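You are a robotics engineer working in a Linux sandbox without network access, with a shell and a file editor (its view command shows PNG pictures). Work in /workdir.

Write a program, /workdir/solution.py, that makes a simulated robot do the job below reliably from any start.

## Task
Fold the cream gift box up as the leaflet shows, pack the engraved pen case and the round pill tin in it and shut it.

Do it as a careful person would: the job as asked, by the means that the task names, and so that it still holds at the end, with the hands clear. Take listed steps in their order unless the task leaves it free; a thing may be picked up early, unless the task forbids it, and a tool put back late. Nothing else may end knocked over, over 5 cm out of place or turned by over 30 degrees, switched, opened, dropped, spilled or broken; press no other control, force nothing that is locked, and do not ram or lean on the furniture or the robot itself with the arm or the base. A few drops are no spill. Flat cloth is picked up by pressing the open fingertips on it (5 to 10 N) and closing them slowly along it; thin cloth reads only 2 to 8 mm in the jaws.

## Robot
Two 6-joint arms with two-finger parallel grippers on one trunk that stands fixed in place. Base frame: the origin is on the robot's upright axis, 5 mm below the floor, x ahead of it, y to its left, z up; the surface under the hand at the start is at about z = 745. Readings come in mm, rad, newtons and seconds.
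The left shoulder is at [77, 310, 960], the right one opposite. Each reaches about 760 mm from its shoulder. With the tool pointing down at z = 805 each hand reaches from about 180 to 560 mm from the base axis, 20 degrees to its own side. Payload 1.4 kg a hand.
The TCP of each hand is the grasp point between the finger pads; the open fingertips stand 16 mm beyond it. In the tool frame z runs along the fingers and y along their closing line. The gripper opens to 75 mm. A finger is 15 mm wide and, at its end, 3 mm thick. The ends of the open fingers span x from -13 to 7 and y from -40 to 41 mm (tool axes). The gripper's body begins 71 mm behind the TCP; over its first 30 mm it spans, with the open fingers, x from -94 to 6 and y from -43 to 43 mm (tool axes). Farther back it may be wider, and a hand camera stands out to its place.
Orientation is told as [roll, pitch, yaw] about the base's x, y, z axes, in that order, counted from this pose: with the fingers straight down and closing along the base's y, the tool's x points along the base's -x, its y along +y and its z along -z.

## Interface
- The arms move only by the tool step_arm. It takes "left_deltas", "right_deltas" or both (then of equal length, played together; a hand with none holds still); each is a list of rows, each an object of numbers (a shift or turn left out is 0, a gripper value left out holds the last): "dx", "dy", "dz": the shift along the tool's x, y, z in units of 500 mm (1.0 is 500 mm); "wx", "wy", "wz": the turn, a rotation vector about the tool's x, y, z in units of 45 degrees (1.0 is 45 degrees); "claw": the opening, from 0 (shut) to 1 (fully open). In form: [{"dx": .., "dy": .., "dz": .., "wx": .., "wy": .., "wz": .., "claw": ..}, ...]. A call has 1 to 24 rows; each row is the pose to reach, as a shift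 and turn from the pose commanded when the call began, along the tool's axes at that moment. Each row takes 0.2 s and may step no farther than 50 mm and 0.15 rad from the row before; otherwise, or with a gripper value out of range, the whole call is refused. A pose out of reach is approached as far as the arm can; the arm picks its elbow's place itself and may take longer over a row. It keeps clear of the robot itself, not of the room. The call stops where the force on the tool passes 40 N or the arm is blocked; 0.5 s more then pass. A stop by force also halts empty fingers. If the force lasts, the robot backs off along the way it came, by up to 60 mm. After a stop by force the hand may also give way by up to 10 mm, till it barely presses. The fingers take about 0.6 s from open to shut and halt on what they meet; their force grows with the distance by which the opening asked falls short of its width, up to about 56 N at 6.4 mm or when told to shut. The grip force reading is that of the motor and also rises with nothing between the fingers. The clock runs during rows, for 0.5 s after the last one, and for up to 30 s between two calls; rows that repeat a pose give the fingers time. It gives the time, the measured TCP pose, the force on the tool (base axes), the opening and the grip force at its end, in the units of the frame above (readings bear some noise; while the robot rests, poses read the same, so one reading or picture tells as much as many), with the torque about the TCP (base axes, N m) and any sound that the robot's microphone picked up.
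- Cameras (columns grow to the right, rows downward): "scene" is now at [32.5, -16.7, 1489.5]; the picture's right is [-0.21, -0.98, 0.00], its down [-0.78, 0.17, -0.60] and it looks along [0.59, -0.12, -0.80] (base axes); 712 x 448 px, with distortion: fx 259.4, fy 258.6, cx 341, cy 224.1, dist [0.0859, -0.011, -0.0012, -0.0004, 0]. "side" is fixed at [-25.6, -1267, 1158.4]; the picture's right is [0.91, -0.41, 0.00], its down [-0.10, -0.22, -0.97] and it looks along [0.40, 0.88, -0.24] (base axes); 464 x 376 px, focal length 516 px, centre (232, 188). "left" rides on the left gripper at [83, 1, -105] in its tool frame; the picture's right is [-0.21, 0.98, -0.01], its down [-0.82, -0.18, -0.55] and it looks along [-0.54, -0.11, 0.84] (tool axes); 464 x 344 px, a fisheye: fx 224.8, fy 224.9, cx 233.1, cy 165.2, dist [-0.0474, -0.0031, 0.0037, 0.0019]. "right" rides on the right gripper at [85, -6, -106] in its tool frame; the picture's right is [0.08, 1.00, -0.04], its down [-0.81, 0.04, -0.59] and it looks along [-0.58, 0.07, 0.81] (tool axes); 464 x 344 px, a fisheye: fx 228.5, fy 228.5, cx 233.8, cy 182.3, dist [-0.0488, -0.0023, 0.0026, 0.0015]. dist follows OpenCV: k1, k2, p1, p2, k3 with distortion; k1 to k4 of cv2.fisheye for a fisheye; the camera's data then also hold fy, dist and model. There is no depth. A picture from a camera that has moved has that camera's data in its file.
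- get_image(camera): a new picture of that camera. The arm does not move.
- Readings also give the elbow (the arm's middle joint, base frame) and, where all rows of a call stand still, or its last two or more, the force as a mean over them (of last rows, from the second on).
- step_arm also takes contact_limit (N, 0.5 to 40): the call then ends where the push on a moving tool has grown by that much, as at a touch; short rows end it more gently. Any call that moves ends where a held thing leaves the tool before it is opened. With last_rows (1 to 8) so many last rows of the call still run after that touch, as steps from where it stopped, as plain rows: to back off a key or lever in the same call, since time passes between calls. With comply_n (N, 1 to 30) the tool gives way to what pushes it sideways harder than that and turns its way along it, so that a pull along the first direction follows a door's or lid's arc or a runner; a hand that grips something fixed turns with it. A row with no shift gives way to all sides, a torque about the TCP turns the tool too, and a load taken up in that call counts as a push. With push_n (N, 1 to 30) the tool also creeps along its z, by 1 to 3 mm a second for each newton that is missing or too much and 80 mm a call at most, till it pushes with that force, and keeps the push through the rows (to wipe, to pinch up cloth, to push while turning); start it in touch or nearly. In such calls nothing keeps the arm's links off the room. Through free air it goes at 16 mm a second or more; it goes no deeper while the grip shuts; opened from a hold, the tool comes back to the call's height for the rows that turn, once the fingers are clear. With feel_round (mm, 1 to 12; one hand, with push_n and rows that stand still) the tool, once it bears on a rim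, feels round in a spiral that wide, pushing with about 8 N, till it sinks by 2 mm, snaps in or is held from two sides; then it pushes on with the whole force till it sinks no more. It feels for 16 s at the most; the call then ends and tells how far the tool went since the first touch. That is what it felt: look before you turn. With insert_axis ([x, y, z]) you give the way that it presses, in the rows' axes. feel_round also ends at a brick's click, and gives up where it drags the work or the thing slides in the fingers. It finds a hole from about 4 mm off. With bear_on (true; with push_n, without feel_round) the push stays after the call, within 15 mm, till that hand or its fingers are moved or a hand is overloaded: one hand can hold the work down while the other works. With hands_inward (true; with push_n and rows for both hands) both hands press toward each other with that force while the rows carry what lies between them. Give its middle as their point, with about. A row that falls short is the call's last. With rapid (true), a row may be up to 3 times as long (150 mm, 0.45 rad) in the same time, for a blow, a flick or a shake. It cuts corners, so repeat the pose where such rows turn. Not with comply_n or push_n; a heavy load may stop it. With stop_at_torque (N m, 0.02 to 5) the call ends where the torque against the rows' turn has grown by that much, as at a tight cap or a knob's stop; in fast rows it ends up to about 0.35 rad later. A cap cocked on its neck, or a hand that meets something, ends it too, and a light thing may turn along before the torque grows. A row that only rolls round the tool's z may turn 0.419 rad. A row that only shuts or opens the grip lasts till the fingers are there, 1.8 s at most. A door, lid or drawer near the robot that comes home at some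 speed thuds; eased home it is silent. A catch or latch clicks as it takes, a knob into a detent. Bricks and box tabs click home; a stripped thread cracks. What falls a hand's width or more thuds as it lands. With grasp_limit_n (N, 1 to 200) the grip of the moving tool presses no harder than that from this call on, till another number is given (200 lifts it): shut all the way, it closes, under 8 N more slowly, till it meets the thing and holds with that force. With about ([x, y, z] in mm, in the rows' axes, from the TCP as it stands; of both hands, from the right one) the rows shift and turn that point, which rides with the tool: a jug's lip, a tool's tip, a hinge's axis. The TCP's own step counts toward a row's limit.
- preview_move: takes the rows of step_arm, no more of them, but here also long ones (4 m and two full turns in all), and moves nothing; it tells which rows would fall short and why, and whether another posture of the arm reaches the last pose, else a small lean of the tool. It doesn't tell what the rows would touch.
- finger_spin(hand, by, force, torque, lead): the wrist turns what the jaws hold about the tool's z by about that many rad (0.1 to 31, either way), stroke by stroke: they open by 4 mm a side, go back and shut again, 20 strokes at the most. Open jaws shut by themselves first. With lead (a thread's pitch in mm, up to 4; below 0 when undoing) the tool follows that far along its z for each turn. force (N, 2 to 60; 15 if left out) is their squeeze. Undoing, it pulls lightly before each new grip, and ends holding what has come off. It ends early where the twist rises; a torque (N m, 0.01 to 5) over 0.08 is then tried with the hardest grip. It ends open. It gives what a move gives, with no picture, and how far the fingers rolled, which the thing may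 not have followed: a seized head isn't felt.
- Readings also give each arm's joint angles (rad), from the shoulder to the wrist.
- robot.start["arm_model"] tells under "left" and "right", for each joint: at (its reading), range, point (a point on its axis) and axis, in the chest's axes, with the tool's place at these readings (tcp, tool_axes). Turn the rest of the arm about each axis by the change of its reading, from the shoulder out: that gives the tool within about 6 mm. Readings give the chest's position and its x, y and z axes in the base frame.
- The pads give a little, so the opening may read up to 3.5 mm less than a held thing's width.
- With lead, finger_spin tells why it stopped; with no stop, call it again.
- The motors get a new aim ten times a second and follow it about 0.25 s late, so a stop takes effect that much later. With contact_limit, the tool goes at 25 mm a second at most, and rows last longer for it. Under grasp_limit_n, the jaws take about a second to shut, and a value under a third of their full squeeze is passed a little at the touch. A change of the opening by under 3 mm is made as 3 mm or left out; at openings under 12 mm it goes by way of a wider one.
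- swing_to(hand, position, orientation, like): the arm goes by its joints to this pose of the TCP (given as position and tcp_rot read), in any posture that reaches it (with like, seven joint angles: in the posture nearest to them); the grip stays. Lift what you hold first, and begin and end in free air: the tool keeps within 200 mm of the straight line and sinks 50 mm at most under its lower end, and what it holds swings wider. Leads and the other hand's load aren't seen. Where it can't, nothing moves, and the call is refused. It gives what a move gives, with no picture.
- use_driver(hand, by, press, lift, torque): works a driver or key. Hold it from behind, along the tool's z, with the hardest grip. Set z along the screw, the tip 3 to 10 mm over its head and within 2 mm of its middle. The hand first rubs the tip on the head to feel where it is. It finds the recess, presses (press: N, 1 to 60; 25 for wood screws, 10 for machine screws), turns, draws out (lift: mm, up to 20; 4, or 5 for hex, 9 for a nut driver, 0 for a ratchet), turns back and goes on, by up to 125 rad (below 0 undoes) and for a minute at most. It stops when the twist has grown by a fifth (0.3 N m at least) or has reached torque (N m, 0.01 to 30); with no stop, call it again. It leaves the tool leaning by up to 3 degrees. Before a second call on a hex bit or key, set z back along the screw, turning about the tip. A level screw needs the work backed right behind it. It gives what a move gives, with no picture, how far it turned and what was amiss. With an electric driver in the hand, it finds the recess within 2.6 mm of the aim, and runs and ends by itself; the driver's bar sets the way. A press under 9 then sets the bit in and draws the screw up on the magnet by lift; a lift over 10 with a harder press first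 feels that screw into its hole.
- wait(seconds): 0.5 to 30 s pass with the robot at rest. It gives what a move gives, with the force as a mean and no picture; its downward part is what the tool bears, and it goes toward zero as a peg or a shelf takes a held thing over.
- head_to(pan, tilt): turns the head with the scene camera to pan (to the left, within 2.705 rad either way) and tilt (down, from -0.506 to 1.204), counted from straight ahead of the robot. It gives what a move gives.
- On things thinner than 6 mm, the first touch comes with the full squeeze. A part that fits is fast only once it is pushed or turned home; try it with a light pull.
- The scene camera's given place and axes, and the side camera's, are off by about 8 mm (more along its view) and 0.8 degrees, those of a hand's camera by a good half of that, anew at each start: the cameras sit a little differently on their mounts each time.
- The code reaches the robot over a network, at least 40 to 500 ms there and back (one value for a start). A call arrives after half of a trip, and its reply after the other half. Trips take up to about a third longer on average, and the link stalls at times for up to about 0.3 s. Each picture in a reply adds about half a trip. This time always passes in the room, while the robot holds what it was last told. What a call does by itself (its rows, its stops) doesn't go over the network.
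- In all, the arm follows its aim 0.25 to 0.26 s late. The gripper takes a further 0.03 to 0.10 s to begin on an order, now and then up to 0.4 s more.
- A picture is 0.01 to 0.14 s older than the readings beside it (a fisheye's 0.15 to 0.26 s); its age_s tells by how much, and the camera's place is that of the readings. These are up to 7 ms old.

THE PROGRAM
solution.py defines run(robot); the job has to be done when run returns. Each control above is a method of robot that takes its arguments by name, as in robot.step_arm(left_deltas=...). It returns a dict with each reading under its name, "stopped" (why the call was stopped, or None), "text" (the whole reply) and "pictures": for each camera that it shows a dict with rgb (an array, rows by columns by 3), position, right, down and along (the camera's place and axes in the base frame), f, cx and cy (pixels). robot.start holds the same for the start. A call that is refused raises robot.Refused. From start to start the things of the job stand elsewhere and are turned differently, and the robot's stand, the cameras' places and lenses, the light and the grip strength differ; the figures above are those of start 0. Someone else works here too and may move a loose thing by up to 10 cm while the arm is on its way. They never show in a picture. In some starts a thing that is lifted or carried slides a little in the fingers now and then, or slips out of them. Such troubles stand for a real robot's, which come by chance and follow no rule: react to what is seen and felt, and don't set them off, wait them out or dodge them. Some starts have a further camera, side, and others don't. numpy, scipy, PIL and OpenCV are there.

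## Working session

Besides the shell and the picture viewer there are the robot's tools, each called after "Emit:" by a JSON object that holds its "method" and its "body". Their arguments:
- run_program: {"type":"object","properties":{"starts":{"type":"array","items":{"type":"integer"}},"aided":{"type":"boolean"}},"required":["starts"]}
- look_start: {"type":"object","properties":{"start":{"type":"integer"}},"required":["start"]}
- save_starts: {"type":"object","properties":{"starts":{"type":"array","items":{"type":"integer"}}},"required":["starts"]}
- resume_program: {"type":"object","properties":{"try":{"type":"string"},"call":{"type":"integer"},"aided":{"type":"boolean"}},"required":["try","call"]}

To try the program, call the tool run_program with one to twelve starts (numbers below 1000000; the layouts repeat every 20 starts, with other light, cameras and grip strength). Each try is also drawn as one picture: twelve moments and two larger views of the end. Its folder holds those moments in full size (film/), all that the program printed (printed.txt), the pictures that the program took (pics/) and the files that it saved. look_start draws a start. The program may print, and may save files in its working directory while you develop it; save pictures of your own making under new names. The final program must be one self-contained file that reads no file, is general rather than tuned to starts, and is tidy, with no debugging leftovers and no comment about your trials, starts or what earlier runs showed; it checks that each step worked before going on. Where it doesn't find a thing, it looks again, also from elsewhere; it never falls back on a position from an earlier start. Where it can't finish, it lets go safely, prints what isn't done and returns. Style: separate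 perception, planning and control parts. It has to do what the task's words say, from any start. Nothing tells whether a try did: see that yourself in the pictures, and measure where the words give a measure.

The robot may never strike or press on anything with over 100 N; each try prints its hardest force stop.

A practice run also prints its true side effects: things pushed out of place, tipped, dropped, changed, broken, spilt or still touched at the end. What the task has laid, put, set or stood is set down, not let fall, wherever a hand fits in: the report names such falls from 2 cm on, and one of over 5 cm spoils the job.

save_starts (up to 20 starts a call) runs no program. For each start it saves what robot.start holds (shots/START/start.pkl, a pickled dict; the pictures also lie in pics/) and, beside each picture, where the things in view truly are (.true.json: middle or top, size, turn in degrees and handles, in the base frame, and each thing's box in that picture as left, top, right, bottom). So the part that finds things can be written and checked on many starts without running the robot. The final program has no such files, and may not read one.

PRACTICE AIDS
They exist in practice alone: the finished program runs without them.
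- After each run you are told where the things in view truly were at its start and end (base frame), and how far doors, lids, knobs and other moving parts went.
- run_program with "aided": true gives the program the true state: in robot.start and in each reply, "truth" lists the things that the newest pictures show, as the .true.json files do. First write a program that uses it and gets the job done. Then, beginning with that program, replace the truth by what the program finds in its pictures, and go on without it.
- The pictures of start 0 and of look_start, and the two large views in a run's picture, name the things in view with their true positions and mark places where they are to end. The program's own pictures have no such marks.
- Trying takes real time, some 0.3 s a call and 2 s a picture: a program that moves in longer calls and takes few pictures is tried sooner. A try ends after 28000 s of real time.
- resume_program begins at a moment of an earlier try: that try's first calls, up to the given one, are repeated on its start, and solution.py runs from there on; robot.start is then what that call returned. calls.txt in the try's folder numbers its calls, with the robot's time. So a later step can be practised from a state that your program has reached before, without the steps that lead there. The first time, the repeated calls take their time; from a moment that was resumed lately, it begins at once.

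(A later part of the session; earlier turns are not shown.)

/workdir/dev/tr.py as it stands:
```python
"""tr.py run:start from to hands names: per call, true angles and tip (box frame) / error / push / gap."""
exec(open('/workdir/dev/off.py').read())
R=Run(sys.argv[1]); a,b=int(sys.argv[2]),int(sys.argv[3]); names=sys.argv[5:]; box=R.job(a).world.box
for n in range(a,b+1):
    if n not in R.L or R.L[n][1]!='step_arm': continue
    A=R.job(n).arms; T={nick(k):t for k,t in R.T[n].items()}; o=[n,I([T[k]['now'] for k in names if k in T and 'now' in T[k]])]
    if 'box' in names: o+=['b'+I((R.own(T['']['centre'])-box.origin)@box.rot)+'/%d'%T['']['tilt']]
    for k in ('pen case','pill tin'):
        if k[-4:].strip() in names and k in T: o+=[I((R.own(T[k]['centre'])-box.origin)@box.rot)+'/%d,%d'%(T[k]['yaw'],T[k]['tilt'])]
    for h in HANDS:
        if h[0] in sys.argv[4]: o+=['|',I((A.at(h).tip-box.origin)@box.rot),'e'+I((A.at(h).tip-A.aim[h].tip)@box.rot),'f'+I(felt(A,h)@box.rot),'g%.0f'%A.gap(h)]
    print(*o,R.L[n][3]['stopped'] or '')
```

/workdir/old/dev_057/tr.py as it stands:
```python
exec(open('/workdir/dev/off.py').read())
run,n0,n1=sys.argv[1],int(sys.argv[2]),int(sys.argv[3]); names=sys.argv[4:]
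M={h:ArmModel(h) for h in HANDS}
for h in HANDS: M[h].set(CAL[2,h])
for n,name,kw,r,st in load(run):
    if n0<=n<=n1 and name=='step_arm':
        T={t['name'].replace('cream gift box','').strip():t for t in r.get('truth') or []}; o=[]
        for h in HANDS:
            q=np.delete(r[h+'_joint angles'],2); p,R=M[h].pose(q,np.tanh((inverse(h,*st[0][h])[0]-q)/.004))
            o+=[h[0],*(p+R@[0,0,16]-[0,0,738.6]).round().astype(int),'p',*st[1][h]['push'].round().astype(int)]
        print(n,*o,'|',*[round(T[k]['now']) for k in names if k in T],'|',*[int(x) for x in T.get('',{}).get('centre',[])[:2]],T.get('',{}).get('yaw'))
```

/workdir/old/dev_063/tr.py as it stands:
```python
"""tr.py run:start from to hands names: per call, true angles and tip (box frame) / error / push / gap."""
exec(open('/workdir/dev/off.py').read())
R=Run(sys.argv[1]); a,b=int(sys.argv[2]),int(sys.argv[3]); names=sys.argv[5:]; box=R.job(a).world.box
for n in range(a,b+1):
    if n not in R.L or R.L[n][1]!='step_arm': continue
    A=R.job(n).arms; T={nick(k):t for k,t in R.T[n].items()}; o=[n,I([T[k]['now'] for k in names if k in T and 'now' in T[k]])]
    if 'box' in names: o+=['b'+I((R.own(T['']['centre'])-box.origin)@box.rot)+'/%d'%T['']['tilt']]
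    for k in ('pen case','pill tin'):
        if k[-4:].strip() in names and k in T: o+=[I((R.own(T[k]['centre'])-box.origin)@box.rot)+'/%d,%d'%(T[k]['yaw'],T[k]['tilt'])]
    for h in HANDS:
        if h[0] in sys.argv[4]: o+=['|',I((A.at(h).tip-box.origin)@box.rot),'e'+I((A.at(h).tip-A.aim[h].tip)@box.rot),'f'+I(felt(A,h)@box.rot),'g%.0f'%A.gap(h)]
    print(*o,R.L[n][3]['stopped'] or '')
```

```bash
cd /workdir/dev && cat act.py
```

```text
class Hands:
    """Carries out the planned strokes."""

    FULL_GRIP = 200

    def __init__(self, arms, planner, world):
        self.arms, self.planner, self.world = arms, planner, world
        self.hold = None

    def go(self, hand, aim, box=None):
        arms = self.arms
        start, goal = arms.joints(hand, arms.aim[hand]), arms.joints(hand, aim)
        if np.abs(goal - start).max() > 0.01:
            route = self.planner.route(hand, start, goal, aim.gap, box or self.world.box, arms.balls(other(hand)))
            if route is None:
                raise Stopped("no free way for the " + hand + " hand")
            arms.travel(hand, route, aim.gap)

    def hover(self, stroke):
        self.go(stroke.hand, *stroke.keys[0])

    def park(self, hand, box=None):
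        self.go(hand, self.arms.models[hand].aim(READY, self.arms.aim[hand].gap), box)
        self.arms.settle(hand)

    def leave(self, *strokes):
        for stroke in strokes:
            self.park(stroke.hand, stroke.keys[-1][1])

    def let_go(self):
        """Opens both hands, draws them out of whatever they touch and takes them away."""
        arms = self.arms
        hands = sorted(HANDS, key=lambda hand: self.hold is not None and self.hold.hand == hand)
        for hand in hands:
            here = arms.at(hand)
            if self.world.box and here.tip[2] < self.world.box.origin[2] + 260:
                loose = here.but(gap=min(here.gap + (40 if self.hold else 16), OPENING) if here.gap > 1 else 0)
                ways = [[loose.moved(-out * here.rot[:, 2]), loose.moved(up * EZ - out * here.rot[:, 2])]
                        for out, up in ((35, 55), (15, 60), (35, 20), (0, 50), (0, 20))]
                way = next((way for way in ways if all(leeway(*arms.models[hand].joints(aim)) > 0 for aim in way)), ways[-1])
                with suppress(Stopped):
                    self.braced(hand, [here, loose, loose], grasp_limit_n=self.FULL_GRIP)
                with suppress(Stopped):
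                    self.braced(hand, way, step=10)
            self.hold = None
        for hand in hands * 2:
            with suppress(Stopped):
                self.park(hand)

    @contextmanager
    def holding(self, work, hold):
        """Brings the working hand to its start and away again, while the other one holds the blank down."""
        if hold:
            way = [hold.key(hold.first.toward(hold.shapes[0], share)) for share in np.linspace(0, 1, 4)]
            self.hold = hold
            self.arms.move({hold.hand: way + [hold.aims[1]]}, step=10)
        self.hover(work)
        yield
        self.leave(work)
        if self.hold:
            self.arms.move({hold.hand: way[::-1] + [hold.aims[0]]}, step=15)
            self.hold = None
            self.park(hold.hand, work.keys[-1][1].folded({"base": 0}))

    def braced(self, hand, aims, **options):
        """Moves the working hand while the holding hand takes up a share of its sideways push."""
        ways = {hand: aims}
        if self.hold:
            held = self.hold.aims[1]
            ways[other(hand)] = [held.but(push=held.push - aim.push * [0.55, 0.55, 0]) for aim in aims]
        self.arms.move(ways, **options)

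    def roll(self, stroke):
        arms, hand, pose = self.arms, stroke.hand, stroke.pose
        axis = unit(rotvec(pose(10, 0, 0, 0).rot @ pose(0, 0, 0, 0).rot.T))
        wide, span = stroke.length + 8, stroke.length - 1.5

        def rock(level, width, force, step):
            """Tips the hand until the finger on the card just bears most of the push, or just doesn't."""
            for _ in range(6):
                share = 0.5 - 1000 * (axis @ arms.reply[hand + "_torque"]) / width / max(arms.reply[hand + "_ft_force"][2], 5)
                if (share > 0.7) == (step > 0):
                    break
                level += step
                arms.move({hand: pose(level, 0, width, width, force)})
            return level

        level = -np.degrees(3.0 / wide)
        arms.move({hand: [pose(level, 0, wide, wide), pose(level, 0, wide, wide, 10)]}, step=5)
        level = rock(level, wide, 10, 0.9)
        arms.play({hand: [pose(level, 0, width, width, 10) for width in (wide - 3.2, wide - 6.4, span, span)]})
        arms.move({hand: pose(level - 0.8, 0, span, span, 27)})
        level = rock(rock(level - 0.8, span, 27, -0.8), span, 27, 0.45)
        arms.play({hand: [pose(level, 0, span, span - 8, 27)]}, grasp_limit_n=17)
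        for k, angle in enumerate((8, 20, stroke.top)):
            arms.move({hand: pose(angle, 0, span, span - 11.5 - 3.2 * k, 27 - k)}, step=4, rest=8 * (k == 2), grasp_limit_n=18 + k / 2)
        arms.move({hand: pose(stroke.top * 0.6, 0, span, arms.aim[hand].gap, 16)}, step=6)
        arms.play({hand: [pose(stroke.top * 0.6, 0, span + 8, span + 8, force) for force in (12, 8, 4, 0)]}, grasp_limit_n=self.FULL_GRIP)
        arms.move({hand: stroke.aims[-1]}, step=12)
        self.leave(stroke)

    def follow(self, work, limit):
        """Pushes a panel through its course, with as much force as the card needs; tells that force and how far it got."""
        arms, hand, shapes = self.arms, work.hand, work.shapes
        tips = np.array([work.key(shape, 0).tip for shape in shapes])
        run = np.r_[0, np.cumsum(np.linalg.norm(np.diff(tips, axis=0), axis=1))]
        self.braced(hand, [work.aims[1], work.key(shapes[0], 0), work.key(shapes[0], 1)], step=6)
        at, force, stalls = 0, 2.5, 0
        for _ in range(50):
            ahead = min(np.searchsorted(run, run[at] + 10), len(run) - 1)
            with suppress(Slipped):
                self.braced(hand, [work.key(shapes[i], force) for i in ((at + ahead + 1) // 2, ahead)], step=8)
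            passed = ((arms.at(hand).tip - tips) * np.gradient(tips, axis=0)).sum(1) > 0
            reached = next((i for i in range(max(at - 4, 0), len(run)) if not passed[i]), len(run) - 1)
            stalls += run[reached] - run[at] < 2 and force >= limit
            force = float(np.clip(force + np.clip((run[ahead] - run[reached]) * 0.17, -2.5, 2), 1, limit))
            at = reached
            if run[-1] - run[at] < 12:
                limit = min(limit, force + 2)
            if stalls == 2 or run[-1] - run[at] <= 2:
                break
        return force, at

    def hook(self, work, hold):
        with self.holding(work, hold):
            force, shapes = self.follow(work, 14)[0], work.shapes
            self.braced(work.hand, [work.key(shapes[-1], force)], rest=12)
            self.braced(work.hand, [work.key(shapes[len(shapes) * 7 // 8], force / 2), work.key(shapes[len(shapes) * 3 // 4], 0),
                                    *work.aims[-2:]], step=8)

    def curl(self, work, hold):
        """Rolls the inner wall over and pinches it to the front wall; held by one finger only, its tabs then drop home."""
        arms, hand, home = self.arms, work.hand, work.home
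        shut, out = work.key(home, 0), home.flat_axes("front")[:, 0]
        pinching = [shut.moved(-out * max(gap - 10, 0) / 2).but(gap=gap) for gap in (20, 12, 0, 0)]
        easing = [work.key(home, 0, max(gap, 10)).but(gap=gap, push=outward * out - down * EZ)
                  for gap, outward, down in ((0, 7, 3), (18, 7, 7), (18, 3, 7))]
        with self.holding(work, hold):
            arms.clicks = 0
            reached = self.follow(work, 22)[1]
            if work.shapes[reached].slope("inner") < 212:
                self.braced(hand, [work.key(shape, 0) for shape in work.shapes[reached::-3]] + work.aims[1::-1], step=10)
                raise Stopped("the inner wall doesn't roll over")
            for aim in (pinching + easing) * 2:
                if not arms.clicks:
                    with suppress(Stopped):
                        self.braced(hand, [aim], rest=2)
            self.braced(hand, [shut.but(gap=30)] * 2 + [work.aims[-1]], step=12)
            if not arms.clicks:
                self.press_tabs(hand, shut.but(tip=home.point("top", [STRIP / 2, 0, -CARD]), gap=0))

    def press_tabs(self, hand, top):
        """Presses on the front wall's top until its tabs click, unless the wall gives way."""
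        self.arms.move({hand: [top.moved(20 * EZ), top]}, step=8)
        for force in (7, 14, 20, 25):
            self.arms.move({hand: top.but(push=-force * EZ)}, rest=3)
            if self.arms.clicks or self.arms.at(hand).tip[2] < top.tip[2] - 9:
                break
        self.arms.move({hand: [top, top.moved(30 * EZ)]}, step=10)

    def level(self, stroke):
        """Tips the box's body back onto the table."""
        way = [stroke.key(stroke.first.toward(stroke.shapes[0], share), 2 * share) for share in np.linspace(0, 1, 4)]
        self.arms.move({stroke.hand: way + stroke.aims[:1]}, step=6)
        self.leave(stroke)

    def pinch(self, work, hold=None):
        """Takes a panel between the fingers and leads it on; a fold is kept at its farthest for a while."""
        arms, hand, shapes, pushes = self.arms, work.hand, work.shapes, work.pushes
        with self.holding(work, hold):
            for aim in work.entry:
                arms.move({hand: aim}, step=7)
            arms.move({hand: work.entry[-1].but(gap=0)}, rest=1)
            if not 0.5 < arms.gap(hand) < 8:
                raise Stopped("the card is not between the fingers")
            farthest = np.argmax([sum(shape.angles.values()) for shape in shapes])
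            for i in range(1, len(shapes)):
                way = [work.key(shapes[i - 1].toward(shapes[i], share), 0, 0, pushes[i - 1] * (1 - share) + pushes[i] * share)
                       for share in np.linspace(0, 1, 9)[1:]]
                self.braced(hand, way, step=10, rest=14 * (i == farthest))
            arms.move({hand: [work.key(shapes[-1], 24)] * 3 + work.aims[-1:]}, step=10)

    def drag(self, *strokes):
        """Slides the flat blank along the table under the fingertips of both hands."""
        self.hover(strokes[0])
        start, goal, ways = strokes[0].shapes[0], strokes[0].shapes[-1], {}
        for stroke in strokes:
            way = [stroke.key(start.toward(goal, share), 10) for share in np.linspace(0, 1, 8)]
            pulled = [aim.but(push=aim.push + 3.5 * unit(aim.tip - before.tip)) for before, aim in zip(way, way[1:])]
            ways[stroke.hand] = [way[0].relaxed(), way[0], *pulled, way[-1], way[-1].relaxed(), stroke.aims[-1]]
        self.arms.move(ways, step=6)
        self.leave(*strokes)

    def shut(self, closer, tucker):
        """One hand bends the lid over and holds the back wall up, while the other tucks the flap in and presses the lid down."""
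        arms, box = self.arms, self.world.box
        _, ajar, _, low = tucking(box)

        def both(closing, bending):
            arms.move({closer.hand: closing, tucker.hand: bending}, step=8)

        self.hover(closer)
        both(closer.aims[1], tucker.backing(0, 3))
        both(closer.lifting + [closer.key(closer.upright, 2)], tucker.backing(0.5, 3))
        both([closer.key(closed(box, min(max(lid, box.angles["lid"]), ajar)), 3, 0.5) for lid in (10, 25, 40, ajar)],
             [tucker.backing(force) for force in (3, 3, 2.5, 1.5)])
        both(closer.key(closed(box, ajar), 2, -1), tucker.approach)
        if not any(self.tuck(closer, tucker, depth) for depth in (2, 7, 12)):
            both(closer.aims[-1], tucker.approach[1])
            raise Stopped("the flap doesn't go in")
        holding = closed(box, ajar, None, 88)
        both(closer.key(holding, 0, 1), tucker.pressing(low, 1.5))
        both(closer.key(holding, 0, 0.5), [tucker.pressing(90, 3)] + [tucker.pressing(90, 8)] * 5)
        both(closer.aims[-1], [tucker.pressing(90, 0), tucker.aims[-1]])
        self.leave(closer, tucker)

    def tuck(self, closer, tucker, depth):
        """Bends the flap in and lowers the lid; tells whether the flap has got behind the front wall."""
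        arms, box = self.arms, self.world.box
        _, ajar, high, low = tucking(box)
        extra, front = dict.fromkeys(HANDS, 0.0), box.rot[:, 1]

        def bend(lid, flap):
            """Brings lid and flap to their angles, adding the push that the hands have so far lacked; tells the miss."""
            share = np.interp(flap, (52, 104), (0, 1))
            back, force = 90 - 3.5 * share, 4.5 * share
            aims = {closer.hand: closer.key(closed(box, ajar, None, back), 0, force),
                    tucker.hand: tucker.key(closed(box, lid, flap, back), force, depth * share)}
            arms.move({hand: aim.but(push=aim.push + extra[hand] * front) for hand, aim in aims.items()}, step=8)
            for hand in HANDS:
                extra[hand] = np.clip(extra[hand] + 0.7 * arms.shortfall(hand) @ front, -4, 4)
            return ((arms.at(tucker.hand).tip - aims[tucker.hand].tip) @ box.rot)[1:].max()

        misses = [bend(lid, flap) for lid, flap in ((ajar - 8, 52), (high, 52), (high, 72), (high, 90), (high, 104), (high, 104))]
        if misses[-1] < 8 and all(bend(lid, 105) < 7 for lid in np.linspace(high, low, 5)[1:]):
            return True
        for lid, flap in ((high, 100), (high, 52), (ajar - 8, 52)):
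            bend(lid, flap)
        return False

    def move_thing(self, stroke):
        arms, hand = self.arms, stroke.hand
        take, *carried, put, away = stroke.aims[1:]
        arms.move({hand: take}, step=10)
        arms.move({hand: take.but(gap=0)}, rest=4, grasp_limit_n=30)
        for way, step in ((carried, 15), ([put], 8)):
            if abs(arms.gap(hand) - carried[0].gap) > 11:
                raise Stopped("the thing is not between the fingers")
            arms.move({hand: [aim.but(gap=0) for aim in way]}, step=step, rest=1)
        wide = arms.gap(hand) + 13
        arms.move({hand: [aim.but(gap=wide) for aim in (put, put, put, away)]}, step=12, grasp_limit_n=self.FULL_GRIP)
        self.leave(stroke)
```

```bash
cd /workdir/dev && cat ctl.py && grep -n "^def \|^class \|    def " plan.py
```

```text
# ======================================================================================
# Control
# ======================================================================================

class Stopped(Exception):
    """A move was cut short."""


class Slipped(Stopped):
    """A move was cut short because something slid out from between the fingers."""


class Failed(Exception):
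    """A step can't be done or didn't work."""


def subdivided(ways, parts):
    """Cuts the legs of the hands' ways alike, each into as many parts as any hand needs."""
    rows = {hand: [] for hand in ways}
    for legs in zip(*(zip(way, way[1:]) for way in ways.values())):
        count = int(np.ceil(max(1, *(parts(*leg) for leg in legs))))
        for hand, (start, end) in zip(ways, legs):
            rows[hand] += [start.toward(end, k / count) for k in range(1, count)] + [end]
    return rows


class Arms:
    """Moves the fingertips along true paths, allowing for the joints' errors, friction and give."""

    FRICTION = np.array([0.0045, 0.014, 0.009, 0.007, 0.009, 0.008])
    DROOP = np.array([0.0, 0.0, 0.002, 0.0, 0.0, 0.0])

    def __init__(self, robot):
        self.robot, self.clicks = robot, 0
        self.models = {hand: ArmModel(hand) for hand in HANDS}
        self.drive = {hand: np.zeros(6) for hand in HANDS}
        self.read(robot.start)
        self.sent = {hand: self.command(hand, self.q[hand], OPENING) for hand in HANDS}
        self.aim = {hand: self.at(hand) for hand in HANDS}

    def read(self, reply):
        self.reply = reply
        self.q = {hand: np.delete(reply[hand + "_joint angles"], 2) for hand in HANDS}
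        self.clicks += sum(line.count("click") for line in reply["text"].splitlines() if "heard" in line)

    @staticmethod
    def command(hand, q, gap):
        pos, rot = forward(hand, q)
        return Aim(pos + rot @ TIP, rot, gap)

    def gap(self, hand):
        return float(np.clip(self.reply[hand + "_finger_gap"], 0, OPENING))

    def pull(self, hand):
        """Which way each motor pulls, from -1 to 1."""
        return np.tanh((inverse(hand, self.sent[hand].pos, self.sent[hand].rot)[0] - self.q[hand]) / 0.004)

    def at(self, hand):
        return self.models[hand].aim(self.q[hand], self.gap(hand), self.pull(hand))

    def joints(self, hand, aim):
        return self.models[hand].joints(aim)[0]

    def balls(self, hand):
        return arm_balls(hand, self.q[hand], self.at(hand))

    def shortfall(self, hand):
        """The push that would bring the fingertips to where they are aimed."""
        arms = levers(hand, self.q[hand], TIP)
        return np.linalg.solve(arms.T @ (arms / JOINT_STIFFNESS[:, None]), self.aim[hand].tip - self.at(hand).tip)

    def move(self, ways, step=30.0, rest=0, **options):
        """Leads the hands through their aims together; step is the longest row in mm."""
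        def parts(start, end):
            return max(np.linalg.norm(end.tip - start.tip) / step, start.angle_to(end) / min(0.1, step / 100),
                       abs(end.gap - start.gap) / 25, np.linalg.norm(end.push - start.push) / 2.5)

        ways = {hand: way if isinstance(way, list) else [way] for hand, way in ways.items()}
        legs = max(map(len, ways.values()))
        rows = subdivided({hand: [self.aim[hand]] + way + way[-1:] * (legs - len(way)) for hand, way in ways.items()}, parts)
        self.play({hand: aims + aims[-1:] * rest for hand, aims in rows.items()}, **options)

    def travel(self, hand, route, gap):
        """Moves a hand through free air along a list of joint angles."""
        aims = []
        for start, end in zip(route, route[1:]):
            count = int(max(np.abs(end - start)[:3].sum() / 0.085, np.abs(end - start).sum() / 0.14)) + 1
            aims += [self.models[hand].aim(q, gap) for q in np.linspace(start, end, count + 1)[1:]]
        self.play({hand: aims})

    def play(self, aims, **options):
        """Sends one row for each aim, or more where the robot's limits ask for it."""
        rows = subdivided({hand: [self.sent[hand]] + [self.advance(hand, aim) for aim in way] for hand, way in aims.items()},
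                          lambda start, end: max(np.linalg.norm(end.pos - start.pos) / 48, start.angle_to(end) / 0.145))
        for first in range(0, max(map(len, rows.values())), 24):
            deltas = {hand + "_deltas": self.deltas(hand, way[first:first + 24]) for hand, way in rows.items()}
            self.read(self.robot.step_arm(**deltas, **options))
            short = [hand for hand in HANDS if self.reply["stopped"] or hand + " hand out of reach" in self.reply["text"]]
            for hand in short:
                self.sent[hand] = self.command(hand, self.q[hand], self.gap(hand))
            if short:
                self.aim.update({hand: self.at(hand) for hand in {*short, *rows}})
                reason = self.reply["stopped"] or "out of reach"
                raise (Slipped if "held thing" in reason else Stopped)(reason)

    def advance(self, hand, aim):
        """Takes on the next aim and gives the pose that has to be asked for."""
        q = self.joints(hand, aim)
        self.drive[hand] = np.clip(self.drive[hand] + (q - self.joints(hand, self.aim[hand])) / 0.002, -1, 1)
        self.aim[hand] = aim
        q = q + self.drive[hand] * (self.FRICTION + self.models[hand].play) - self.DROOP
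        q = q + levers(hand, q, TIP) @ aim.push / JOINT_STIFFNESS
        return self.command(hand, np.clip(q, JOINT_RANGE[:, 0] + 0.02, JOINT_RANGE[:, 1] - 0.02), np.clip(aim.gap, 0, OPENING))

    def deltas(self, hand, commands):
        start, self.sent[hand] = self.sent[hand], commands[-1]
        rows = [[*(c.pos - start.pos) @ start.rot / 500, *rotvec(start.rot.T @ c.rot) / (np.pi / 4), np.clip(c.gap / OPENING, 0, 1)]
                for c in commands]
        return [dict(zip(("dx", "dy", "dz", "wx", "wy", "wz", "claw"), map(float, row))) for row in rows]

    def pause(self):
        self.read(self.robot.wait(seconds=0.5))

    def settle(self, hand):
        """Makes the robot's commanded pose agree with the one kept here, which a stop upsets."""
        with suppress(self.robot.Refused):
            sent = self.sent[hand]
            self.read(self.robot.swing_to(hand=hand, position=sent.pos.tolist(), orientation=to_rpy(sent.rot).tolist()))
13:class Stroke:
16:    def __init__(self, hand, keys, touch=(), cost=0.0, **details):
23:def drags(shapes, spots):
26:        def key(shape, push=0.0, name=name, spot=(x, y, CARD / 2), rot=tilt(EZ, spin) @ tilt(EY, lean) @ TOOL_DOWN):
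34:def holds(shapes, spots, force, first=None):
42:        def key(shape, push=0.0, name=name, spot=(x, y, 0), rot=rot):
50:def rolls(box, name):
59:        def pose(angle, lift, span, gap, force=0.0, place=place, grip=pointing(-EZ, sign * EX)):
70:def bearing(box, name, along, face, depth):
77:def course(box, name, stations):
87:def hooks(shapes, name, offsets):
95:        def key(shape, force, along=along, sign=sign, lean=lean, rot=rot):
106:def curls(shapes):
112:        def key(shape, force, gap=None, sign=sign, cant=cant, steepest=steepest):
132:def pinches(name, grips, shapes, depth, pushes=None, touch=()):
136:        def key(shape, gap, back=0.0, push=(0, 0, 0), point=point, local=pointing([*way, 0], sign * EZ)):
147:def edge_grips(box, name, depth, offsets=(0,), slants=(0, 0.3, -0.3, 0.6, -0.6)):
152:def scoops(box, name, shapes, pushes):
166:def closed(box, lid, flap=None, back=90):
171:def tucking(box):
177:def closers(box):
182:        def key(shape, press=0.0, shove=0.0, radius=55.0, lean=None, off=0.0, sign=sign, cant=cant):
200:def tuckers(box):
204:        def facing(lean, sign=sign, cant=cant):
207:        def backing(force, off=0.0, rot=facing(lean)):
210:        def key(shape, force=0.0, depth=0.0, gap=radius + 14, sign=sign, facing=facing):
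216:        def pressing(lid, force, sign=sign, facing=facing):
233:def front_shapes(*rows):
237:def base_spots(*places):
241:def to_lift_edge(name, box):
245:def to_raise_side(name, box):
251:def to_turn_ear(name, most, box):
261:def to_raise_front(box):
267:def to_crease_top(box):
275:def to_curl_inner(box):
283:def to_raise_back(box):
289:def to_fold_on_lid(name, most, box):
296:def to_level(box):
300:def to_shut(box):
304:def to_carry(goal, box):
310:def to_drag(goal, box):
316:def to_move_thing(name, thing, goal, box):
323:        def stroke(seen, hand=hand, first=first, last=last, lean=lean):
336:def seat(name, box):
342:def in_the_way(thing, box, taken):
346:def packed(thing, box):
360:class Places:
363:    def __init__(self, box, places):
368:    def moved(self, balls, which=slice(None)):
372:    def box_at(self, index):
376:def leeway(q, spare):
381:class Planner:
386:    def __init__(self, models, world):
390:    def balls(self, hand, q, gap):
393:    def off_furniture(self, balls):
402:    def off_things(self, balls, touch=()):
405:    def on_table(self, balls):
410:    def off_edge(self, balls):
415:    def off_box(balls, box, touch=()):
422:    def rate(self, stroke, floor=0.0):
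443:    def ranked(self, strokes, count):
453:    def choose(self, choices, vary=0.0):
471:    def screen(self, strokes, places):
492:    def stands(self, places):
498:    def better_places(self, step):
517:    def sweep(self, goal):
524:    def rearrangement(self, step, wanted):
541:    def thing_move(self, name, goals, vary):
543:        def way(start, goal):
546:        def targets():
556:    def lookouts(self):
563:    def side_view(self, hand):
572:    def spare_spots(self, name, taken):
583:    def viewpoints(self, hand, count):
601:    def route(self, hand, start, goal, gap, box, blocker):
603:        def clear(q):
608:        def free(q0, q1):
```

```bash
cd /workdir/dev && sed -n 68,146p plan.py && sed -n 233,300p plan.py
```

```text
def bearing(box, name, along, face, depth):
    """Where a fingertip is when the finger, whose face runs along `face`, bears on a panel's outside."""
    origin, axes = box.frame(name)
    edge = origin + axes @ [box.panels[name].length, along, -CARD / 2]
    return edge + depth * (face if face @ axes[:, 2] < 0 else -axes[:, 0])


def course(box, name, stations):
    """Shapes that lead through the stations' angles, in steps of about 2 mm at the panel's edge."""
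    shapes, edge = [box], [box.panels[name].length, 0, 0]
    for angles in stations:
        start, end = shapes[-1], shapes[-1].folded(angles)
        count = int(0.575 * np.linalg.norm(end.point(name, edge) - start.point(name, edge))) + 1
        shapes += [start.toward(end, (k + 1) / count) for k in range(count)]
    return shapes


def hooks(shapes, name, offsets):
    """One finger hooks under a lifted panel's edge and pushes it through a course."""
    box, axes = shapes[0], shapes[0].flat_axes(name)
    depth = min(box.panels[name].length / 4, box.lift(name) - 1.5)
    rest = box.folded({name: max(0.5 * shapes[-1].angles[name], box.angles[name])})
    for hand, along, sign, lean, cant in product(HANDS, offsets, (1, -1), (10, 18, 26), (0, 15, -15, 30, -30)):
        rot = axes @ tilt(EY, lean) @ tilt(EX, cant) @ pointing(-EZ, sign * EX)

        def key(shape, force, along=along, sign=sign, lean=lean, rot=rot):
            tip = bearing(shape, name, along, axes @ tilt(EY, lean) @ -EZ, depth) + EZ * 6 * abs(rot[2, 0])
            jam = np.interp(shape.slope(name), (35, 55, 75), (12 - lean / 5, 4, 0)) * (force > 0)
            return Aim(tip - rot[:, 1] * sign * 25, rot, 50, shape.frame(name)[1] @ [-jam, 0, force])

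        ready, clear = key(box, 0).moved(axes[:, 0] * 9), key(rest, 0).moved(axes[:, 0] * 5)
        keys = [(ready.moved(EZ * 35), box), (ready, box)] + [(key(s, 8), s) for s in shapes[::-len(shapes) // 3][::-1]]
        keys += [(clear, rest), (clear.moved(EZ * 45), rest)]
        yield Stroke(hand, keys, [*box.lying, name], abs(along) / 20 + abs(cant) / 10 + (26 - lean) / 2, key=key, shapes=shapes)


def curls(shapes):
    """One fingertip rolls the inner wall over into the box, once the other has the front wall upright."""
    box, axes = shapes[0], shapes[0].flat_axes("inner")
    home, height = box.folded(dict.fromkeys(FRONT, 90)), box.size[2]
    upright = 90 + min(shape.slope("inner") for shape in shapes if shape.angles["front"] > 89.9)
    for hand, sign, cant, steepest in product(HANDS, (1, -1), (0, 15, -15), (42, 37, 32)):
        def key(shape, force, gap=None, sign=sign, cant=cant, steepest=steepest):
            slope, front = shape.slope("inner"), shape.angles["front"]
            tip = shape.point("inner", [height - np.interp(slope, (200, 242, 270), (13, 8, 12)), 0, -CARD / 2])
            outward, _, upward = (shape.point("front", [height - 9, 0, -CARD / 2]) - tip) @ axes
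            lean = np.clip(np.arctan2(-upward, outward), 0, np.radians(steepest))
            backed = np.interp(front - box.angles["front"], (8, 22), (0, 1))
            tip = tip + EZ * min(upward + outward * np.tan(lean), 0) * backed
            if gap is None:
                gap = outward / np.cos(lean) + 26 * (1 - backed)
            rot = axes @ turn(EY, lean) @ tilt(EX, cant) @ pointing(-EZ, sign * EX)
            down = np.interp(slope + front, (upright, upright + 20), (0.45 - 0.3 * backed, 1))
            push = axes @ [force * (0.85 * down - 1) - min(force, 3) * down * (front > 89), 0, -force * down]
            return Aim(tip + rot[:, 1] * sign * gap / 2, rot, gap, push)

        ready = key(box, 0).moved(-14 * box.frame("inner")[1][:, 2])
        keys = [(ready.moved(EZ * 40), box), (ready, box)] + [(key(s, 5), s) for s in shapes[::-len(shapes) // 3][::-1]]
        keys += [(key(home, 0), home), (key(home, 0, 30).moved(EZ * 70), home)]
        yield Stroke(hand, keys, ("base", *FRONT), abs(cant) / 5 + 42 - steepest, key=key, shapes=shapes, home=home)


def pinches(name, grips, shapes, depth, pushes=None, touch=()):
    """Shut fingers carry a panel through some shapes. A grip is a point, the fingers' way and a cost."""
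    pushes = pushes or [np.zeros(3)] * len(shapes)
    for hand, sign, (point, way, cost) in product(HANDS, (1, -1), grips):
        def key(shape, gap, back=0.0, push=(0, 0, 0), point=point, local=pointing([*way, 0], sign * EZ)):
            origin, axes = shape.frame(name)
            return Aim(origin + axes @ ([*point, 0] - local[:, 2] * back), axes @ local, gap, push)

        keys = [(key(shapes[0], 28, depth + 25), shapes[0]), (key(shapes[0], 28), shapes[0])]
        keys += [(key(shape, CARD, 0, push), shape) for shape, push in zip(shapes[1:], pushes[1:])]
        keys += [(key(shapes[-1], 24, depth + 25), shapes[-1])]
        yield Stroke(hand, keys, (name, shapes[0].panels[name].parent, *touch), cost,
                     key=key, shapes=shapes, pushes=pushes, along=point[1], entry=[keys[1][0]] * 2)


def front_shapes(*rows):
    return [dict(zip(FRONT, row)) for row in rows]


def base_spots(*places):
    return [("base", 0, y, abs(y - places[0]) / 20) for y in places]


def to_lift_edge(name, box):
    return [rolls(box, name)]


def to_raise_side(name, box):
    shapes = course(box, name, [{name: angle} for angle in (75, 130, 154) if angle > box.angles[name]])
    spots = [("base", x * box.panels[name].axes[0, 0], y, 0) for x in (0, -30) for y in (-35, 0, 35)]
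    return hooks(shapes, name, (20, -20, 50, -50)), holds([box, shapes[-1]], spots, 22)


def to_turn_ear(name, most, box):
    panel = box.panels[name]
    up = panel.axes[0, 1] * np.sign(panel.hinge[0])
    point = panel.length - 9, up * ((panel.outline[:, 1] * up).max() - 22)
    grips = [(point, (-np.sin(slant), -up * np.cos(slant)), abs(slant - 0.3) * 10) for slant in (0, 0.15, 0.3, 0.5)]
    shapes = [box] + [box.folded({panel.parent: 87, name: a}) for a in (max(50, box.angles[name]), 105, most, 92)]
    spots = [("lid", box.panels["lid"].length / 2, 0, 0), ("inner", box.size[2] / 2, 0, 0)]
    return pinches(name, grips, shapes, 22), holds([box], spots, 10)


def to_raise_front(box):
    shapes = [box.folded(angles) for angles in front_shapes((20, 5, 16), (50, 5, 14), (88, 5, 14), (48, 0, 5))]
    pushes = [force * shape.frame("front")[1][:, 2] for force, shape in zip((0, 1, 3, 0), shapes)]
    return scoops(box, "inner", shapes, pushes), holds([box, shapes[2]], base_spots(30, 0, -30), 20)


def to_crease_top(box):
    depth = box.panels["inner"].length + 4.5
    shapes = [box.folded(angles) for angles in [{"inner": 4}] + front_shapes((35, 45, 4), (24, 110, 4), (36, 64, 4))]
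    pushes = [force * shape.frame("front")[1][:, 2] for force, shape in zip((0, -5, -7, 0), shapes)]
    return (pinches("inner", edge_grips(box, "inner", depth, (0, 20, -20), (0,)), shapes, depth, pushes, ["front"]),
            holds([box], [("back", 22, 0, 0)], 18))


def to_curl_inner(box):
    bent = box.angles["top"] + box.angles["inner"]
    rest = min(box.angles["front"], 54), min(bent - 8, 58), max(bent - 58, 8)
    stations = np.maximum([(rest[0] + 8, 77, 20), (rest[0] + 22, 73, 18), (78, 62, 14), (90, 54, 12), (90, 90, 28), (90, 94, 58)], rest)
    shapes = course(box.folded(dict(zip(FRONT, rest))), "inner", front_shapes(*stations))
    return curls(shapes), holds([box, shapes[-1]], base_spots(30, 0, -30), 15)


def to_raise_back(box):
    shapes = [box.folded({"back": angle}) for angle in (max(38 - box.angles["flap"], 8), 45, 86, 45, 20)]
    pushes = [force * shape.frame("lid")[1][:, 0] for force, shape in zip((0, 1, 2, 0, 0), shapes)]
    return scoops(box, "flap", shapes, pushes), holds([box, shapes[2]], base_spots(-50, -20, 10), 18)


def to_fold_on_lid(name, most, box):
    pressed = box.folded({"base": -box.angles["back"], "lid": 0})
    shapes = course(pressed, name, [{name: angle} for angle in (75, 130) if box.angles[name] < angle < most] + [{name: most}])
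    spots = [("lid", box.panels["lid"].length / 2 - x, y, 0) for x in (35, 0) for y in (0, 30, -30)]
    return hooks(shapes, name, (0, 20, -20)), holds([pressed, shapes[-1]], spots, 22, box)


def to_level(box):
    return [holds([box.folded({"base": 0})], base_spots(10, -20, 40), 2, box)]


def to_shut(box):
```

```bash
cd /workdir/dev && python tr.py 070:10 384 409 l front top inner && python tr.py 070:4 406 432 l front top inner
```

```text
384 39,60,8 | 0,136,65 e0,0,-1 f0,0,0 g29 
385 47,66,11 | -2,126,58 e-2,-3,-1 f0,0,0 g46 
386 50,78,13 | -1,117,48 e-1,-4,0 f0,0,-1 g62 
387 59,78,14 | -2,102,50 e-2,-2,1 f0,-1,-1 g50 
388 68,71,14 | -1,93,53 e-1,1,-2 f0,-1,0 g48 
389 78,66,12 | -2,86,55 e-2,3,-3 f0,-2,0 g48 
390 86,64,12 | -2,78,53 e-2,2,-2 f0,-2,0 g48 
391 91,70,22 | -1,74,50 e-1,-1,7 f0,-2,-5 g44 
392 91,71,23 | 0,72,49 e0,-4,11 f0,-3,-7 g44 
393 91,72,22 | 1,72,49 e1,-4,12 f0,-4,-10 g44 
394 91,73,21 | 0,72,48 e0,-4,11 f0,-4,-12 g42 
395 91,75,19 | 1,72,48 e1,-4,12 f0,-4,-14 g43 
396 91,76,18 | 0,72,48 e0,-3,11 f0,-5,-15 g43 
397 91,76,18 | 0,72,47 e0,-4,10 f1,-5,-17 g43 
398 91,76,18 | 1,72,47 e1,-4,12 f1,-5,-20 g43 
399 91,76,18 | 0,72,47 e0,-4,11 f1,-6,-21 g43 
400 91,76,18 | 0,72,46 e0,-4,11 f1,-6,-22 g43 
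401 91,76,18 | 0,72,46 e0,-4,11 f1,-6,-23 g43 
402 91,77,18 | 1,72,46 e1,-3,11 f1,-6,-25 g43 
403 91,77,18 | 0,73,46 e0,-3,10 f1,-7,-26 g43 
404 91,77,18 | 1,72,46 e1,-3,10 f1,-7,-26 g43 
405 56,74,13 | 0,118,47 e0,-32,-63 f0,-1,-2 g62 
406 52,60,12 | 0,149,109 e0,-1,-1 f0,1,1 g29 
407 52,60,12 | -1,149,110 e0,0,1 f0,0,0 g69 
408 52,60,12 | 0,172,189 e0,0,-1 f0,0,1 g69 
409 52,60,12 | 0,173,189 e0,1,-1 f0,0,0 g69 
406 40,50,7 | 0,154,114 e0,1,-2 f0,0,0 g21 
407 44,50,7 | -1,138,73 e-1,-1,-2 f0,0,0 g21 
408 56,50,8 | -2,129,67 e-2,-2,-1 f0,-1,-1 g40 
409 60,63,11 | -3,120,57 e-3,-3,1 f0,-1,-1 g59 
410 63,72,13 | -3,113,51 e-3,-2,2 f0,-1,-2 g65 
411 72,67,13 | -1,100,55 e-1,-1,2 f1,-1,-1 g54 
412 74,66,13 | -1,89,60 e-1,-1,1 f0,-1,0 g51 
413 84,62,12 | 0,80,60 e0,3,-1 f0,-2,-1 g51 
414 91,60,13 | 0,73,59 e0,1,0 f0,-2,-2 g51 
415 91,62,26 | 1,70,57 e1,0,8 f1,-2,-7 g48 
416 91,64,28 | 1,68,57 e1,-2,11 f1,-3,-8 g48 
417 91,66,28 | 1,68,56 e1,-3,10 f1,-4,-10 g48 
418 91,68,25 | 1,68,56 e1,-3,12 f1,-4,-11 g48 
419 91,68,25 | 1,68,55 e1,-2,10 f1,-4,-13 g48 
420 91,70,23 | 1,68,56 e1,-3,12 f1,-4,-15 g48 
421 91,71,23 | 1,69,55 e1,-2,10 f1,-5,-17 g48 
422 91,72,22 | 1,68,55 e1,-3,11 f2,-5,-20 g48 
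423 91,72,22 | 0,68,55 e0,-3,12 f2,-5,-21 g48 
424 91,73,21 | 0,68,55 e0,-3,12 f2,-6,-24 g48 
425 91,73,21 | 0,68,54 e0,-3,12 f2,-6,-25 g48 
426 91,74,20 | 0,68,54 e0,-3,11 f2,-6,-28 g48 
427 91,74,20 | -1,68,52 e-1,-3,10 f2,-7,-28 g48 
428 91,74,21 | -2,69,51 e-2,-2,10 f2,-7,-28 g46 
429 61,67,15 | 1,115,54 e1,-38,-63 f0,0,-2 g67 
430 52,50,12 | 0,153,116 e0,0,0 f0,0,0 g22 
431 52,50,12 | 1,153,117 e1,0,1 f0,0,0 g62 
432 52,50,12 | -10,177,195 e-1,2,-1 f0,0,0 g62 
```

```bash
cd /workdir/dev && for a in "10 388 394" "10 403 404" "4 412 417" "4 427 428" "0 474 480" "0 489 490" "1 398 408" "17 394 402"; do set -- $a; echo "-- $1"; python tr.py 070:$1 $2 $3 $([ $1 = 17 ] && echo r || echo l) front top inner fe+ fe- s+ s-; done
```

```text
-- 10
388 68,71,14,89,89,80,85 | -1,93,53 e-1,1,-2 f0,-1,0 g48 
389 78,66,12,89,89,80,85 | -2,86,55 e-2,3,-3 f0,-2,0 g48 
390 86,64,12,99,91,81,85 | -2,78,53 e-2,2,-2 f0,-2,0 g48 
391 91,70,22,108,98,86,86 | -1,74,50 e-1,-1,7 f0,-2,-5 g44 
392 91,71,23,107,98,87,86 | 0,72,49 e0,-4,11 f0,-3,-7 g44 
393 91,72,22,107,98,87,86 | 1,72,49 e1,-4,12 f0,-4,-10 g44 
394 91,73,21,106,98,87,87 | 0,72,48 e0,-4,11 f0,-4,-12 g42 
-- 10
403 91,77,18,105,99,88,87 | 0,73,46 e0,-3,10 f1,-7,-26 g43 
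404 91,77,18,105,99,88,87 | 1,72,46 e1,-3,10 f1,-7,-26 g43 
-- 4
412 74,66,13,90,89,82,82 | -1,89,60 e-1,-1,1 f0,-1,0 g51 
413 84,62,12,90,91,82,82 | 0,80,60 e0,3,-1 f0,-2,-1 g51 
414 91,60,13,101,101,83,83 | 0,73,59 e0,1,0 f0,-2,-2 g51 
415 91,62,26,101,101,85,85 | 1,70,57 e1,0,8 f1,-2,-7 g48 
416 91,64,28,101,101,85,85 | 1,68,57 e1,-2,11 f1,-3,-8 g48 
417 91,66,28,100,100,86,86 | 1,68,56 e1,-3,10 f1,-4,-10 g48 
-- 4
427 91,74,20,97,97,87,87 | -1,68,52 e-1,-3,10 f2,-7,-28 g48 
428 91,74,21,97,97,87,87 | -2,69,51 e-2,-2,10 f2,-7,-28 g46 
-- 0
474 76,68,11,87,90,81,84 | -3,86,60 e-3,3,-3 f0,-2,0 g53 
475 83,64,10,93,90,81,84 | -2,79,60 e-2,4,-3 f0,-3,0 g53 
476 91,65,13,105,98,83,85 | -2,70,57 e-2,-2,0 f0,-3,-3 g53 
477 91,70,22,106,98,86,86 | -1,70,53 e-1,-2,7 f0,-3,-7 g50 
478 91,73,20,106,98,87,87 | 0,70,52 e0,-3,10 f1,-4,-9 g47 
479 91,74,19,106,98,87,87 | -1,69,52 e-1,-4,11 f1,-4,-11 g47 
480 91,75,18,106,98,88,87 | 0,69,52 e0,-4,11 f1,-4,-12 g47 
-- 0
489 91,77,16,106,98,88,88 | 0,69,49 e0,-4,11 f1,-7,-26 g47 
490 91,77,16,106,98,88,88 | 0,70,49 e0,-4,11 f1,-7,-26 g47 
-- 1
398 83,59,14,90,89,82,85 | 1,76,60 e1,2,0 f0,-2,-1 g52 
399 91,58,13,100,96,83,85 | 1,68,58 e1,1,1 f0,-3,-2 g52 
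400 91,69,22,102,98,86,86 | 2,66,52 e2,1,4 f0,-2,-4 g48 
401 91,69,32,101,97,88,87 | 1,66,48 e1,-1,8 f1,-3,-7 g46 
402 91,71,31,101,97,88,87 | 2,65,47 e2,-2,10 f1,-5,-9 g46 
403 91,73,33,100,97,89,88 | 2,66,44 e2,-1,8 f1,-4,-9 g46 
404 91,91,29,93,93,90,90 | 2,67,34 e2,-1,2 f0,-4,-7 g42 
405 91,98,34,93,93,90,90 | 1,70,26 e1,0,3 f1,-4,-8 g38 
406 90,98,50,92,92,90,90 | 2,77,20 e2,3,5 f1,-5,-11 g29 stopped in row 2 (left hand): the held thing left the tool; the commanded pose is now the measured one
407 90,98,53,92,92,90,90 | 1,75,15 e1,1,0 f0,-4,-7 g29 
408 90,89,73,90,90,89,89 | 1,80,15 e1,1,1 f0,0,-1 g21 
-- 17
394 87,64,12,92,96,84,83 | 1,65,58 e1,2,-1 f0,-2,1 g53 
395 91,72,20,98,103,86,87 | 0,60,52 e0,-2,3 f0,-2,-4 g50 
396 91,73,26,98,102,87,88 | 0,61,49 e0,-2,8 f0,-3,-6 g47 
397 91,76,25,98,102,88,89 | 0,61,47 e0,-2,9 f0,-4,-8 g47 
398 91,93,22,95,95,91,91 | -1,62,37 e-1,-1,0 f0,-4,-6 g45 
399 91,98,28,93,93,91,91 | -1,65,30 e-1,-1,4 f0,-4,-7 g40 
400 90,99,38,93,93,91,91 | -2,67,24 e-2,-1,5 f0,-4,-8 g36 
401 90,98,50,92,92,91,91 | -2,70,17 e-2,0,2 f0,-4,-8 g31 
402 90,97,62,90,90,91,91 | -3,74,16 e-3,-1,2 f0,0,-1 g23 
```

```bash
cd /workdir/dev && cat tr.py && cat off.py | head -80
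```

```text
"""tr.py run:start from to hands names: per call, true angles and tip (box frame) / error / push / gap."""
exec(open('/workdir/dev/off.py').read())
R=Run(sys.argv[1]); a,b=int(sys.argv[2]),int(sys.argv[3]); names=sys.argv[5:]; box=R.job(a).world.box
for n in range(a,b+1):
    if n not in R.L or R.L[n][1]!='step_arm': continue
    A=R.job(n).arms; T={nick(k):t for k,t in R.T[n].items()}; o=[n,I([T[k]['now'] for k in names if k in T and 'now' in T[k]])]
    if 'box' in names: o+=['b'+I((R.own(T['']['centre'])-box.origin)@box.rot)+'/%d'%T['']['tilt']]
    for k in ('pen case','pill tin'):
        if k[-4:].strip() in names and k in T: o+=[I((R.own(T[k]['centre'])-box.origin)@box.rot)+'/%d,%d'%(T[k]['yaw'],T[k]['tilt'])]
    for h in HANDS:
        if h[0] in sys.argv[4]: o+=['|',I((A.at(h).tip-box.origin)@box.rot),'e'+I((A.at(h).tip-A.aim[h].tip)@box.rot),'f'+I(felt(A,h)@box.rot),'g%.0f'%A.gap(h)]
    print(*o,R.L[n][3]['stopped'] or '')
import pickle,glob,json,os,sys,time,zlib
os.environ['OMP_NUM_THREADS']=os.environ['OPENBLAS_NUM_THREADS']='1'
exec(open('/workdir/dev/final.py').read())
np.set_printoptions(precision=1,suppress=True,linewidth=200)
SHORT = {'lid flap':'flap','right front ear':'front ear-','left front ear':'front ear+','right back ear':'back ear-','left back ear':'back ear+','left lid wing':'wing+','right lid wing':'wing-','lid':'lid','inner wall':'inner','wall top':'top','front wall':'front','back wall':'back','left side':'side+','right side':'side-','engraved pen case':'pen case','round pill tin':'pill tin'}
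def nick(k): return k.replace('ront ear', 'e').replace('ack ear', 'e').replace('side', 's').replace('wing', 'w')
def I(v): return ','.join(str(int(round(x))) for x in np.ravel(v))
def items(f):
    with open(f,'rb') as f:
        while True:
            try: yield pickle.load(f)
            except (EOFError,pickle.UnpicklingError): return
class Run:
    def __init__(s,name):
        s.dir=sorted(glob.glob('/workdir/runs/'+name.replace(':','_start')))[0]; s.L={}; s.T={}; T={}; s.last={}
        for e in items(s.dir+'/log.pkl'):
            s.L[e[0]]=e
            for t in e[3].get('truth') or []:
                k=t['name'].replace('cream gift box','').strip(); T[SHORT.get(k,k)]=dict(t,n=e[0])
            if 'left_position' in e[3]: last=e[3]
            s.T[e[0]]=dict(T); s.last[e[0]]=last
        s.S=dict(items(s.dir+'/states.pkl')) if os.path.exists(s.dir+'/states.pkl') else {}
    def pal(s):
        if not hasattr(s,'_pal'):
            s._pal=s.state(0).get('pal') or {}
            if not s._pal:
                ks=[k for k,e in s.L.items() if e[1]=='get_image' and k<min(s.S)]; J=s.job(min(s.S)); E=J.eyes; P=Picture(s.L[ks[0]][3]['pictures']['scene']); s._pal['scene']=P.guess_palette(745); P.sort(*s._pal['scene']); P.pos,P.rot,P.bloom=s.state(0)['cam']; E.first=P
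                s.views=[s.job(k).eyes.through(s.L[k][2]['camera']) for k in ks if s.L[k][2]['camera']!='scene']; E.learn_colours(s.views)
        return s._pal
    def state(s,n): return s.S[max([k for k in s.S if k<=n] or [min(s.S)])]
    def job(s,n,before=None):
        """A Job as it was at call n; its robot replays the pictures from n on."""
        S=s.state(n if before is None else before); run=s
        class Rb:
            start=s.last[n]; k=n; Refused=KeyError
            def get_image(r,camera): return run.L[min(k for k,e in run.L.items() if k>=r.k and e[1]=='get_image' and e[2]['camera']==camera)][3]
            def head_to(r,**k): pass
            def wait(r,**k): return r.start
        J=Job(Rb()); w,A,E=J.world,J.arms,J.eyes; st=s.L[n][4] or S
        w.box=Box(*S['box']); w.table=Table.__new__(Table); vars(w.table).update(S['table']); w.things={k:Thing(*t) for k,t in S['things'].items()}; w.doubt=0
        for h in HANDS: A.models[h].set(S['scores'][h]); A.sent[h]=Aim(**st['sent'][h]); A.aim[h]=Aim(**st['aim'][h])
        A.drive=st['drive']; E.palettes=s.pal(); E.first=World(); E.first.pos,E.first.rot,E.first.bloom=S['cam']; E.height,E.rim=w.box.origin[2],Rim(w.box)
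        return J
    def own(s,c):
        G=s.state(0)['gauge']; return turn(EZ,G['yaw'])@(np.array(c)-G['true'])+G['mine']
    def truebox(s,n):
        S=s.state(n); T=s.T[n]; b=Box(*S['box']); y=np.radians(T['']['yaw']+180)+S['gauge']['yaw']; y+=2*np.pi*np.round((b.yaw-y)/2/np.pi)
        return Box(b.size,[*s.own(T['']['centre'])[:2],b.origin[2]],y,{k:t['now'] for k,t in T.items() if 'now' in t})
def felt(A,h):
    J=levers(h,A.q[h],TIP); w=1/(A.FRICTION*JOINT_STIFFNESS); strain=inverse(h,A.sent[h].pos,A.sent[h].rot)[0]-A.q[h]
    return np.linalg.lstsq(J*w[:,None],(strain-A.drive[h]*A.FRICTION+A.DROOP)*JOINT_STIFFNESS*w,rcond=None)[0]
def overlay(pic,boxes,centre,S=3,w=340,h=200,things=()):
    im=cv2.resize(np.clip(pic.rgb[...,::-1],0,255).astype(np.uint8),None,fx=S,fy=S,interpolation=cv2.INTER_CUBIC)
    for b,col in zip(boxes,((0,200,0),(255,0,0))):
        for k in b.panels: cv2.polylines(im,[np.round((pic.project(b.corners(k))+.5)*S).astype(np.int32)],True,col,1)
    for t in things: cv2.polylines(im,[cv2.convexHull(np.round((pic.project(t.corners())+.5)*S).astype(np.int32))],True,(255,255,0),1)
    if centre is None: return im
    im=cv2.copyMakeBorder(im,h,h,w,w,cv2.BORDER_CONSTANT); cx,cy=(pic.project(centre)*S).astype(int); return im[cy:cy+2*h,cx:cx+2*w].copy()
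def sheet(ims,cols):
    ims=list(ims)
    while len(ims)%cols: ims.append(ims[0]*0)
    cv2.imwrite('/tmp/a.png',np.vstack([np.hstack(ims[i:i+cols]) for i in range(0,len(ims),cols)]))
def why(P,ss,n=3):
    ok=sorted([s for s in ss if P.rate(s,-150)],key=lambda s:-s.margin)
    for s in ok[:n]:
        print(s.hand,round(s.margin),round(s.cost,1),'reach,furn,things,box:',end='')
        for a,b in s.keys:
            q,sp=P.models[s.hand].joints(a); B=arm_balls(s.hand,q,a); print('  ',I([leeway(q,sp),P.off_furniture(B),P.off_things(B,s.touch),P.off_box(B,b,s.touch)]),end='')
        print()
def crop(v,c,mark=None,things=()):
    im=v.rgb.copy(); im[~v.shown]*=.45
    if mark is not None: im[mark]=(0,255,0)
    im=cv2.resize(np.clip(im,0,255).astype(np.uint8),None,fx=2,fy=2)
    for t,col in zip(things,((0,255,0),(0,255,255))): cv2.polylines(im,[cv2.convexHull(np.round(v.cells(t.corners())*2+.5).astype(np.int32))],True,col,1)
    im=cv2.copyMakeBorder(im,150,150,200,200,cv2.BORDER_CONSTANT); x,y=(v.cells(np.array([c]))[0]*2).astype(int); return im[y:y+300,x:x+400][::-1,::-1,::-1]
```

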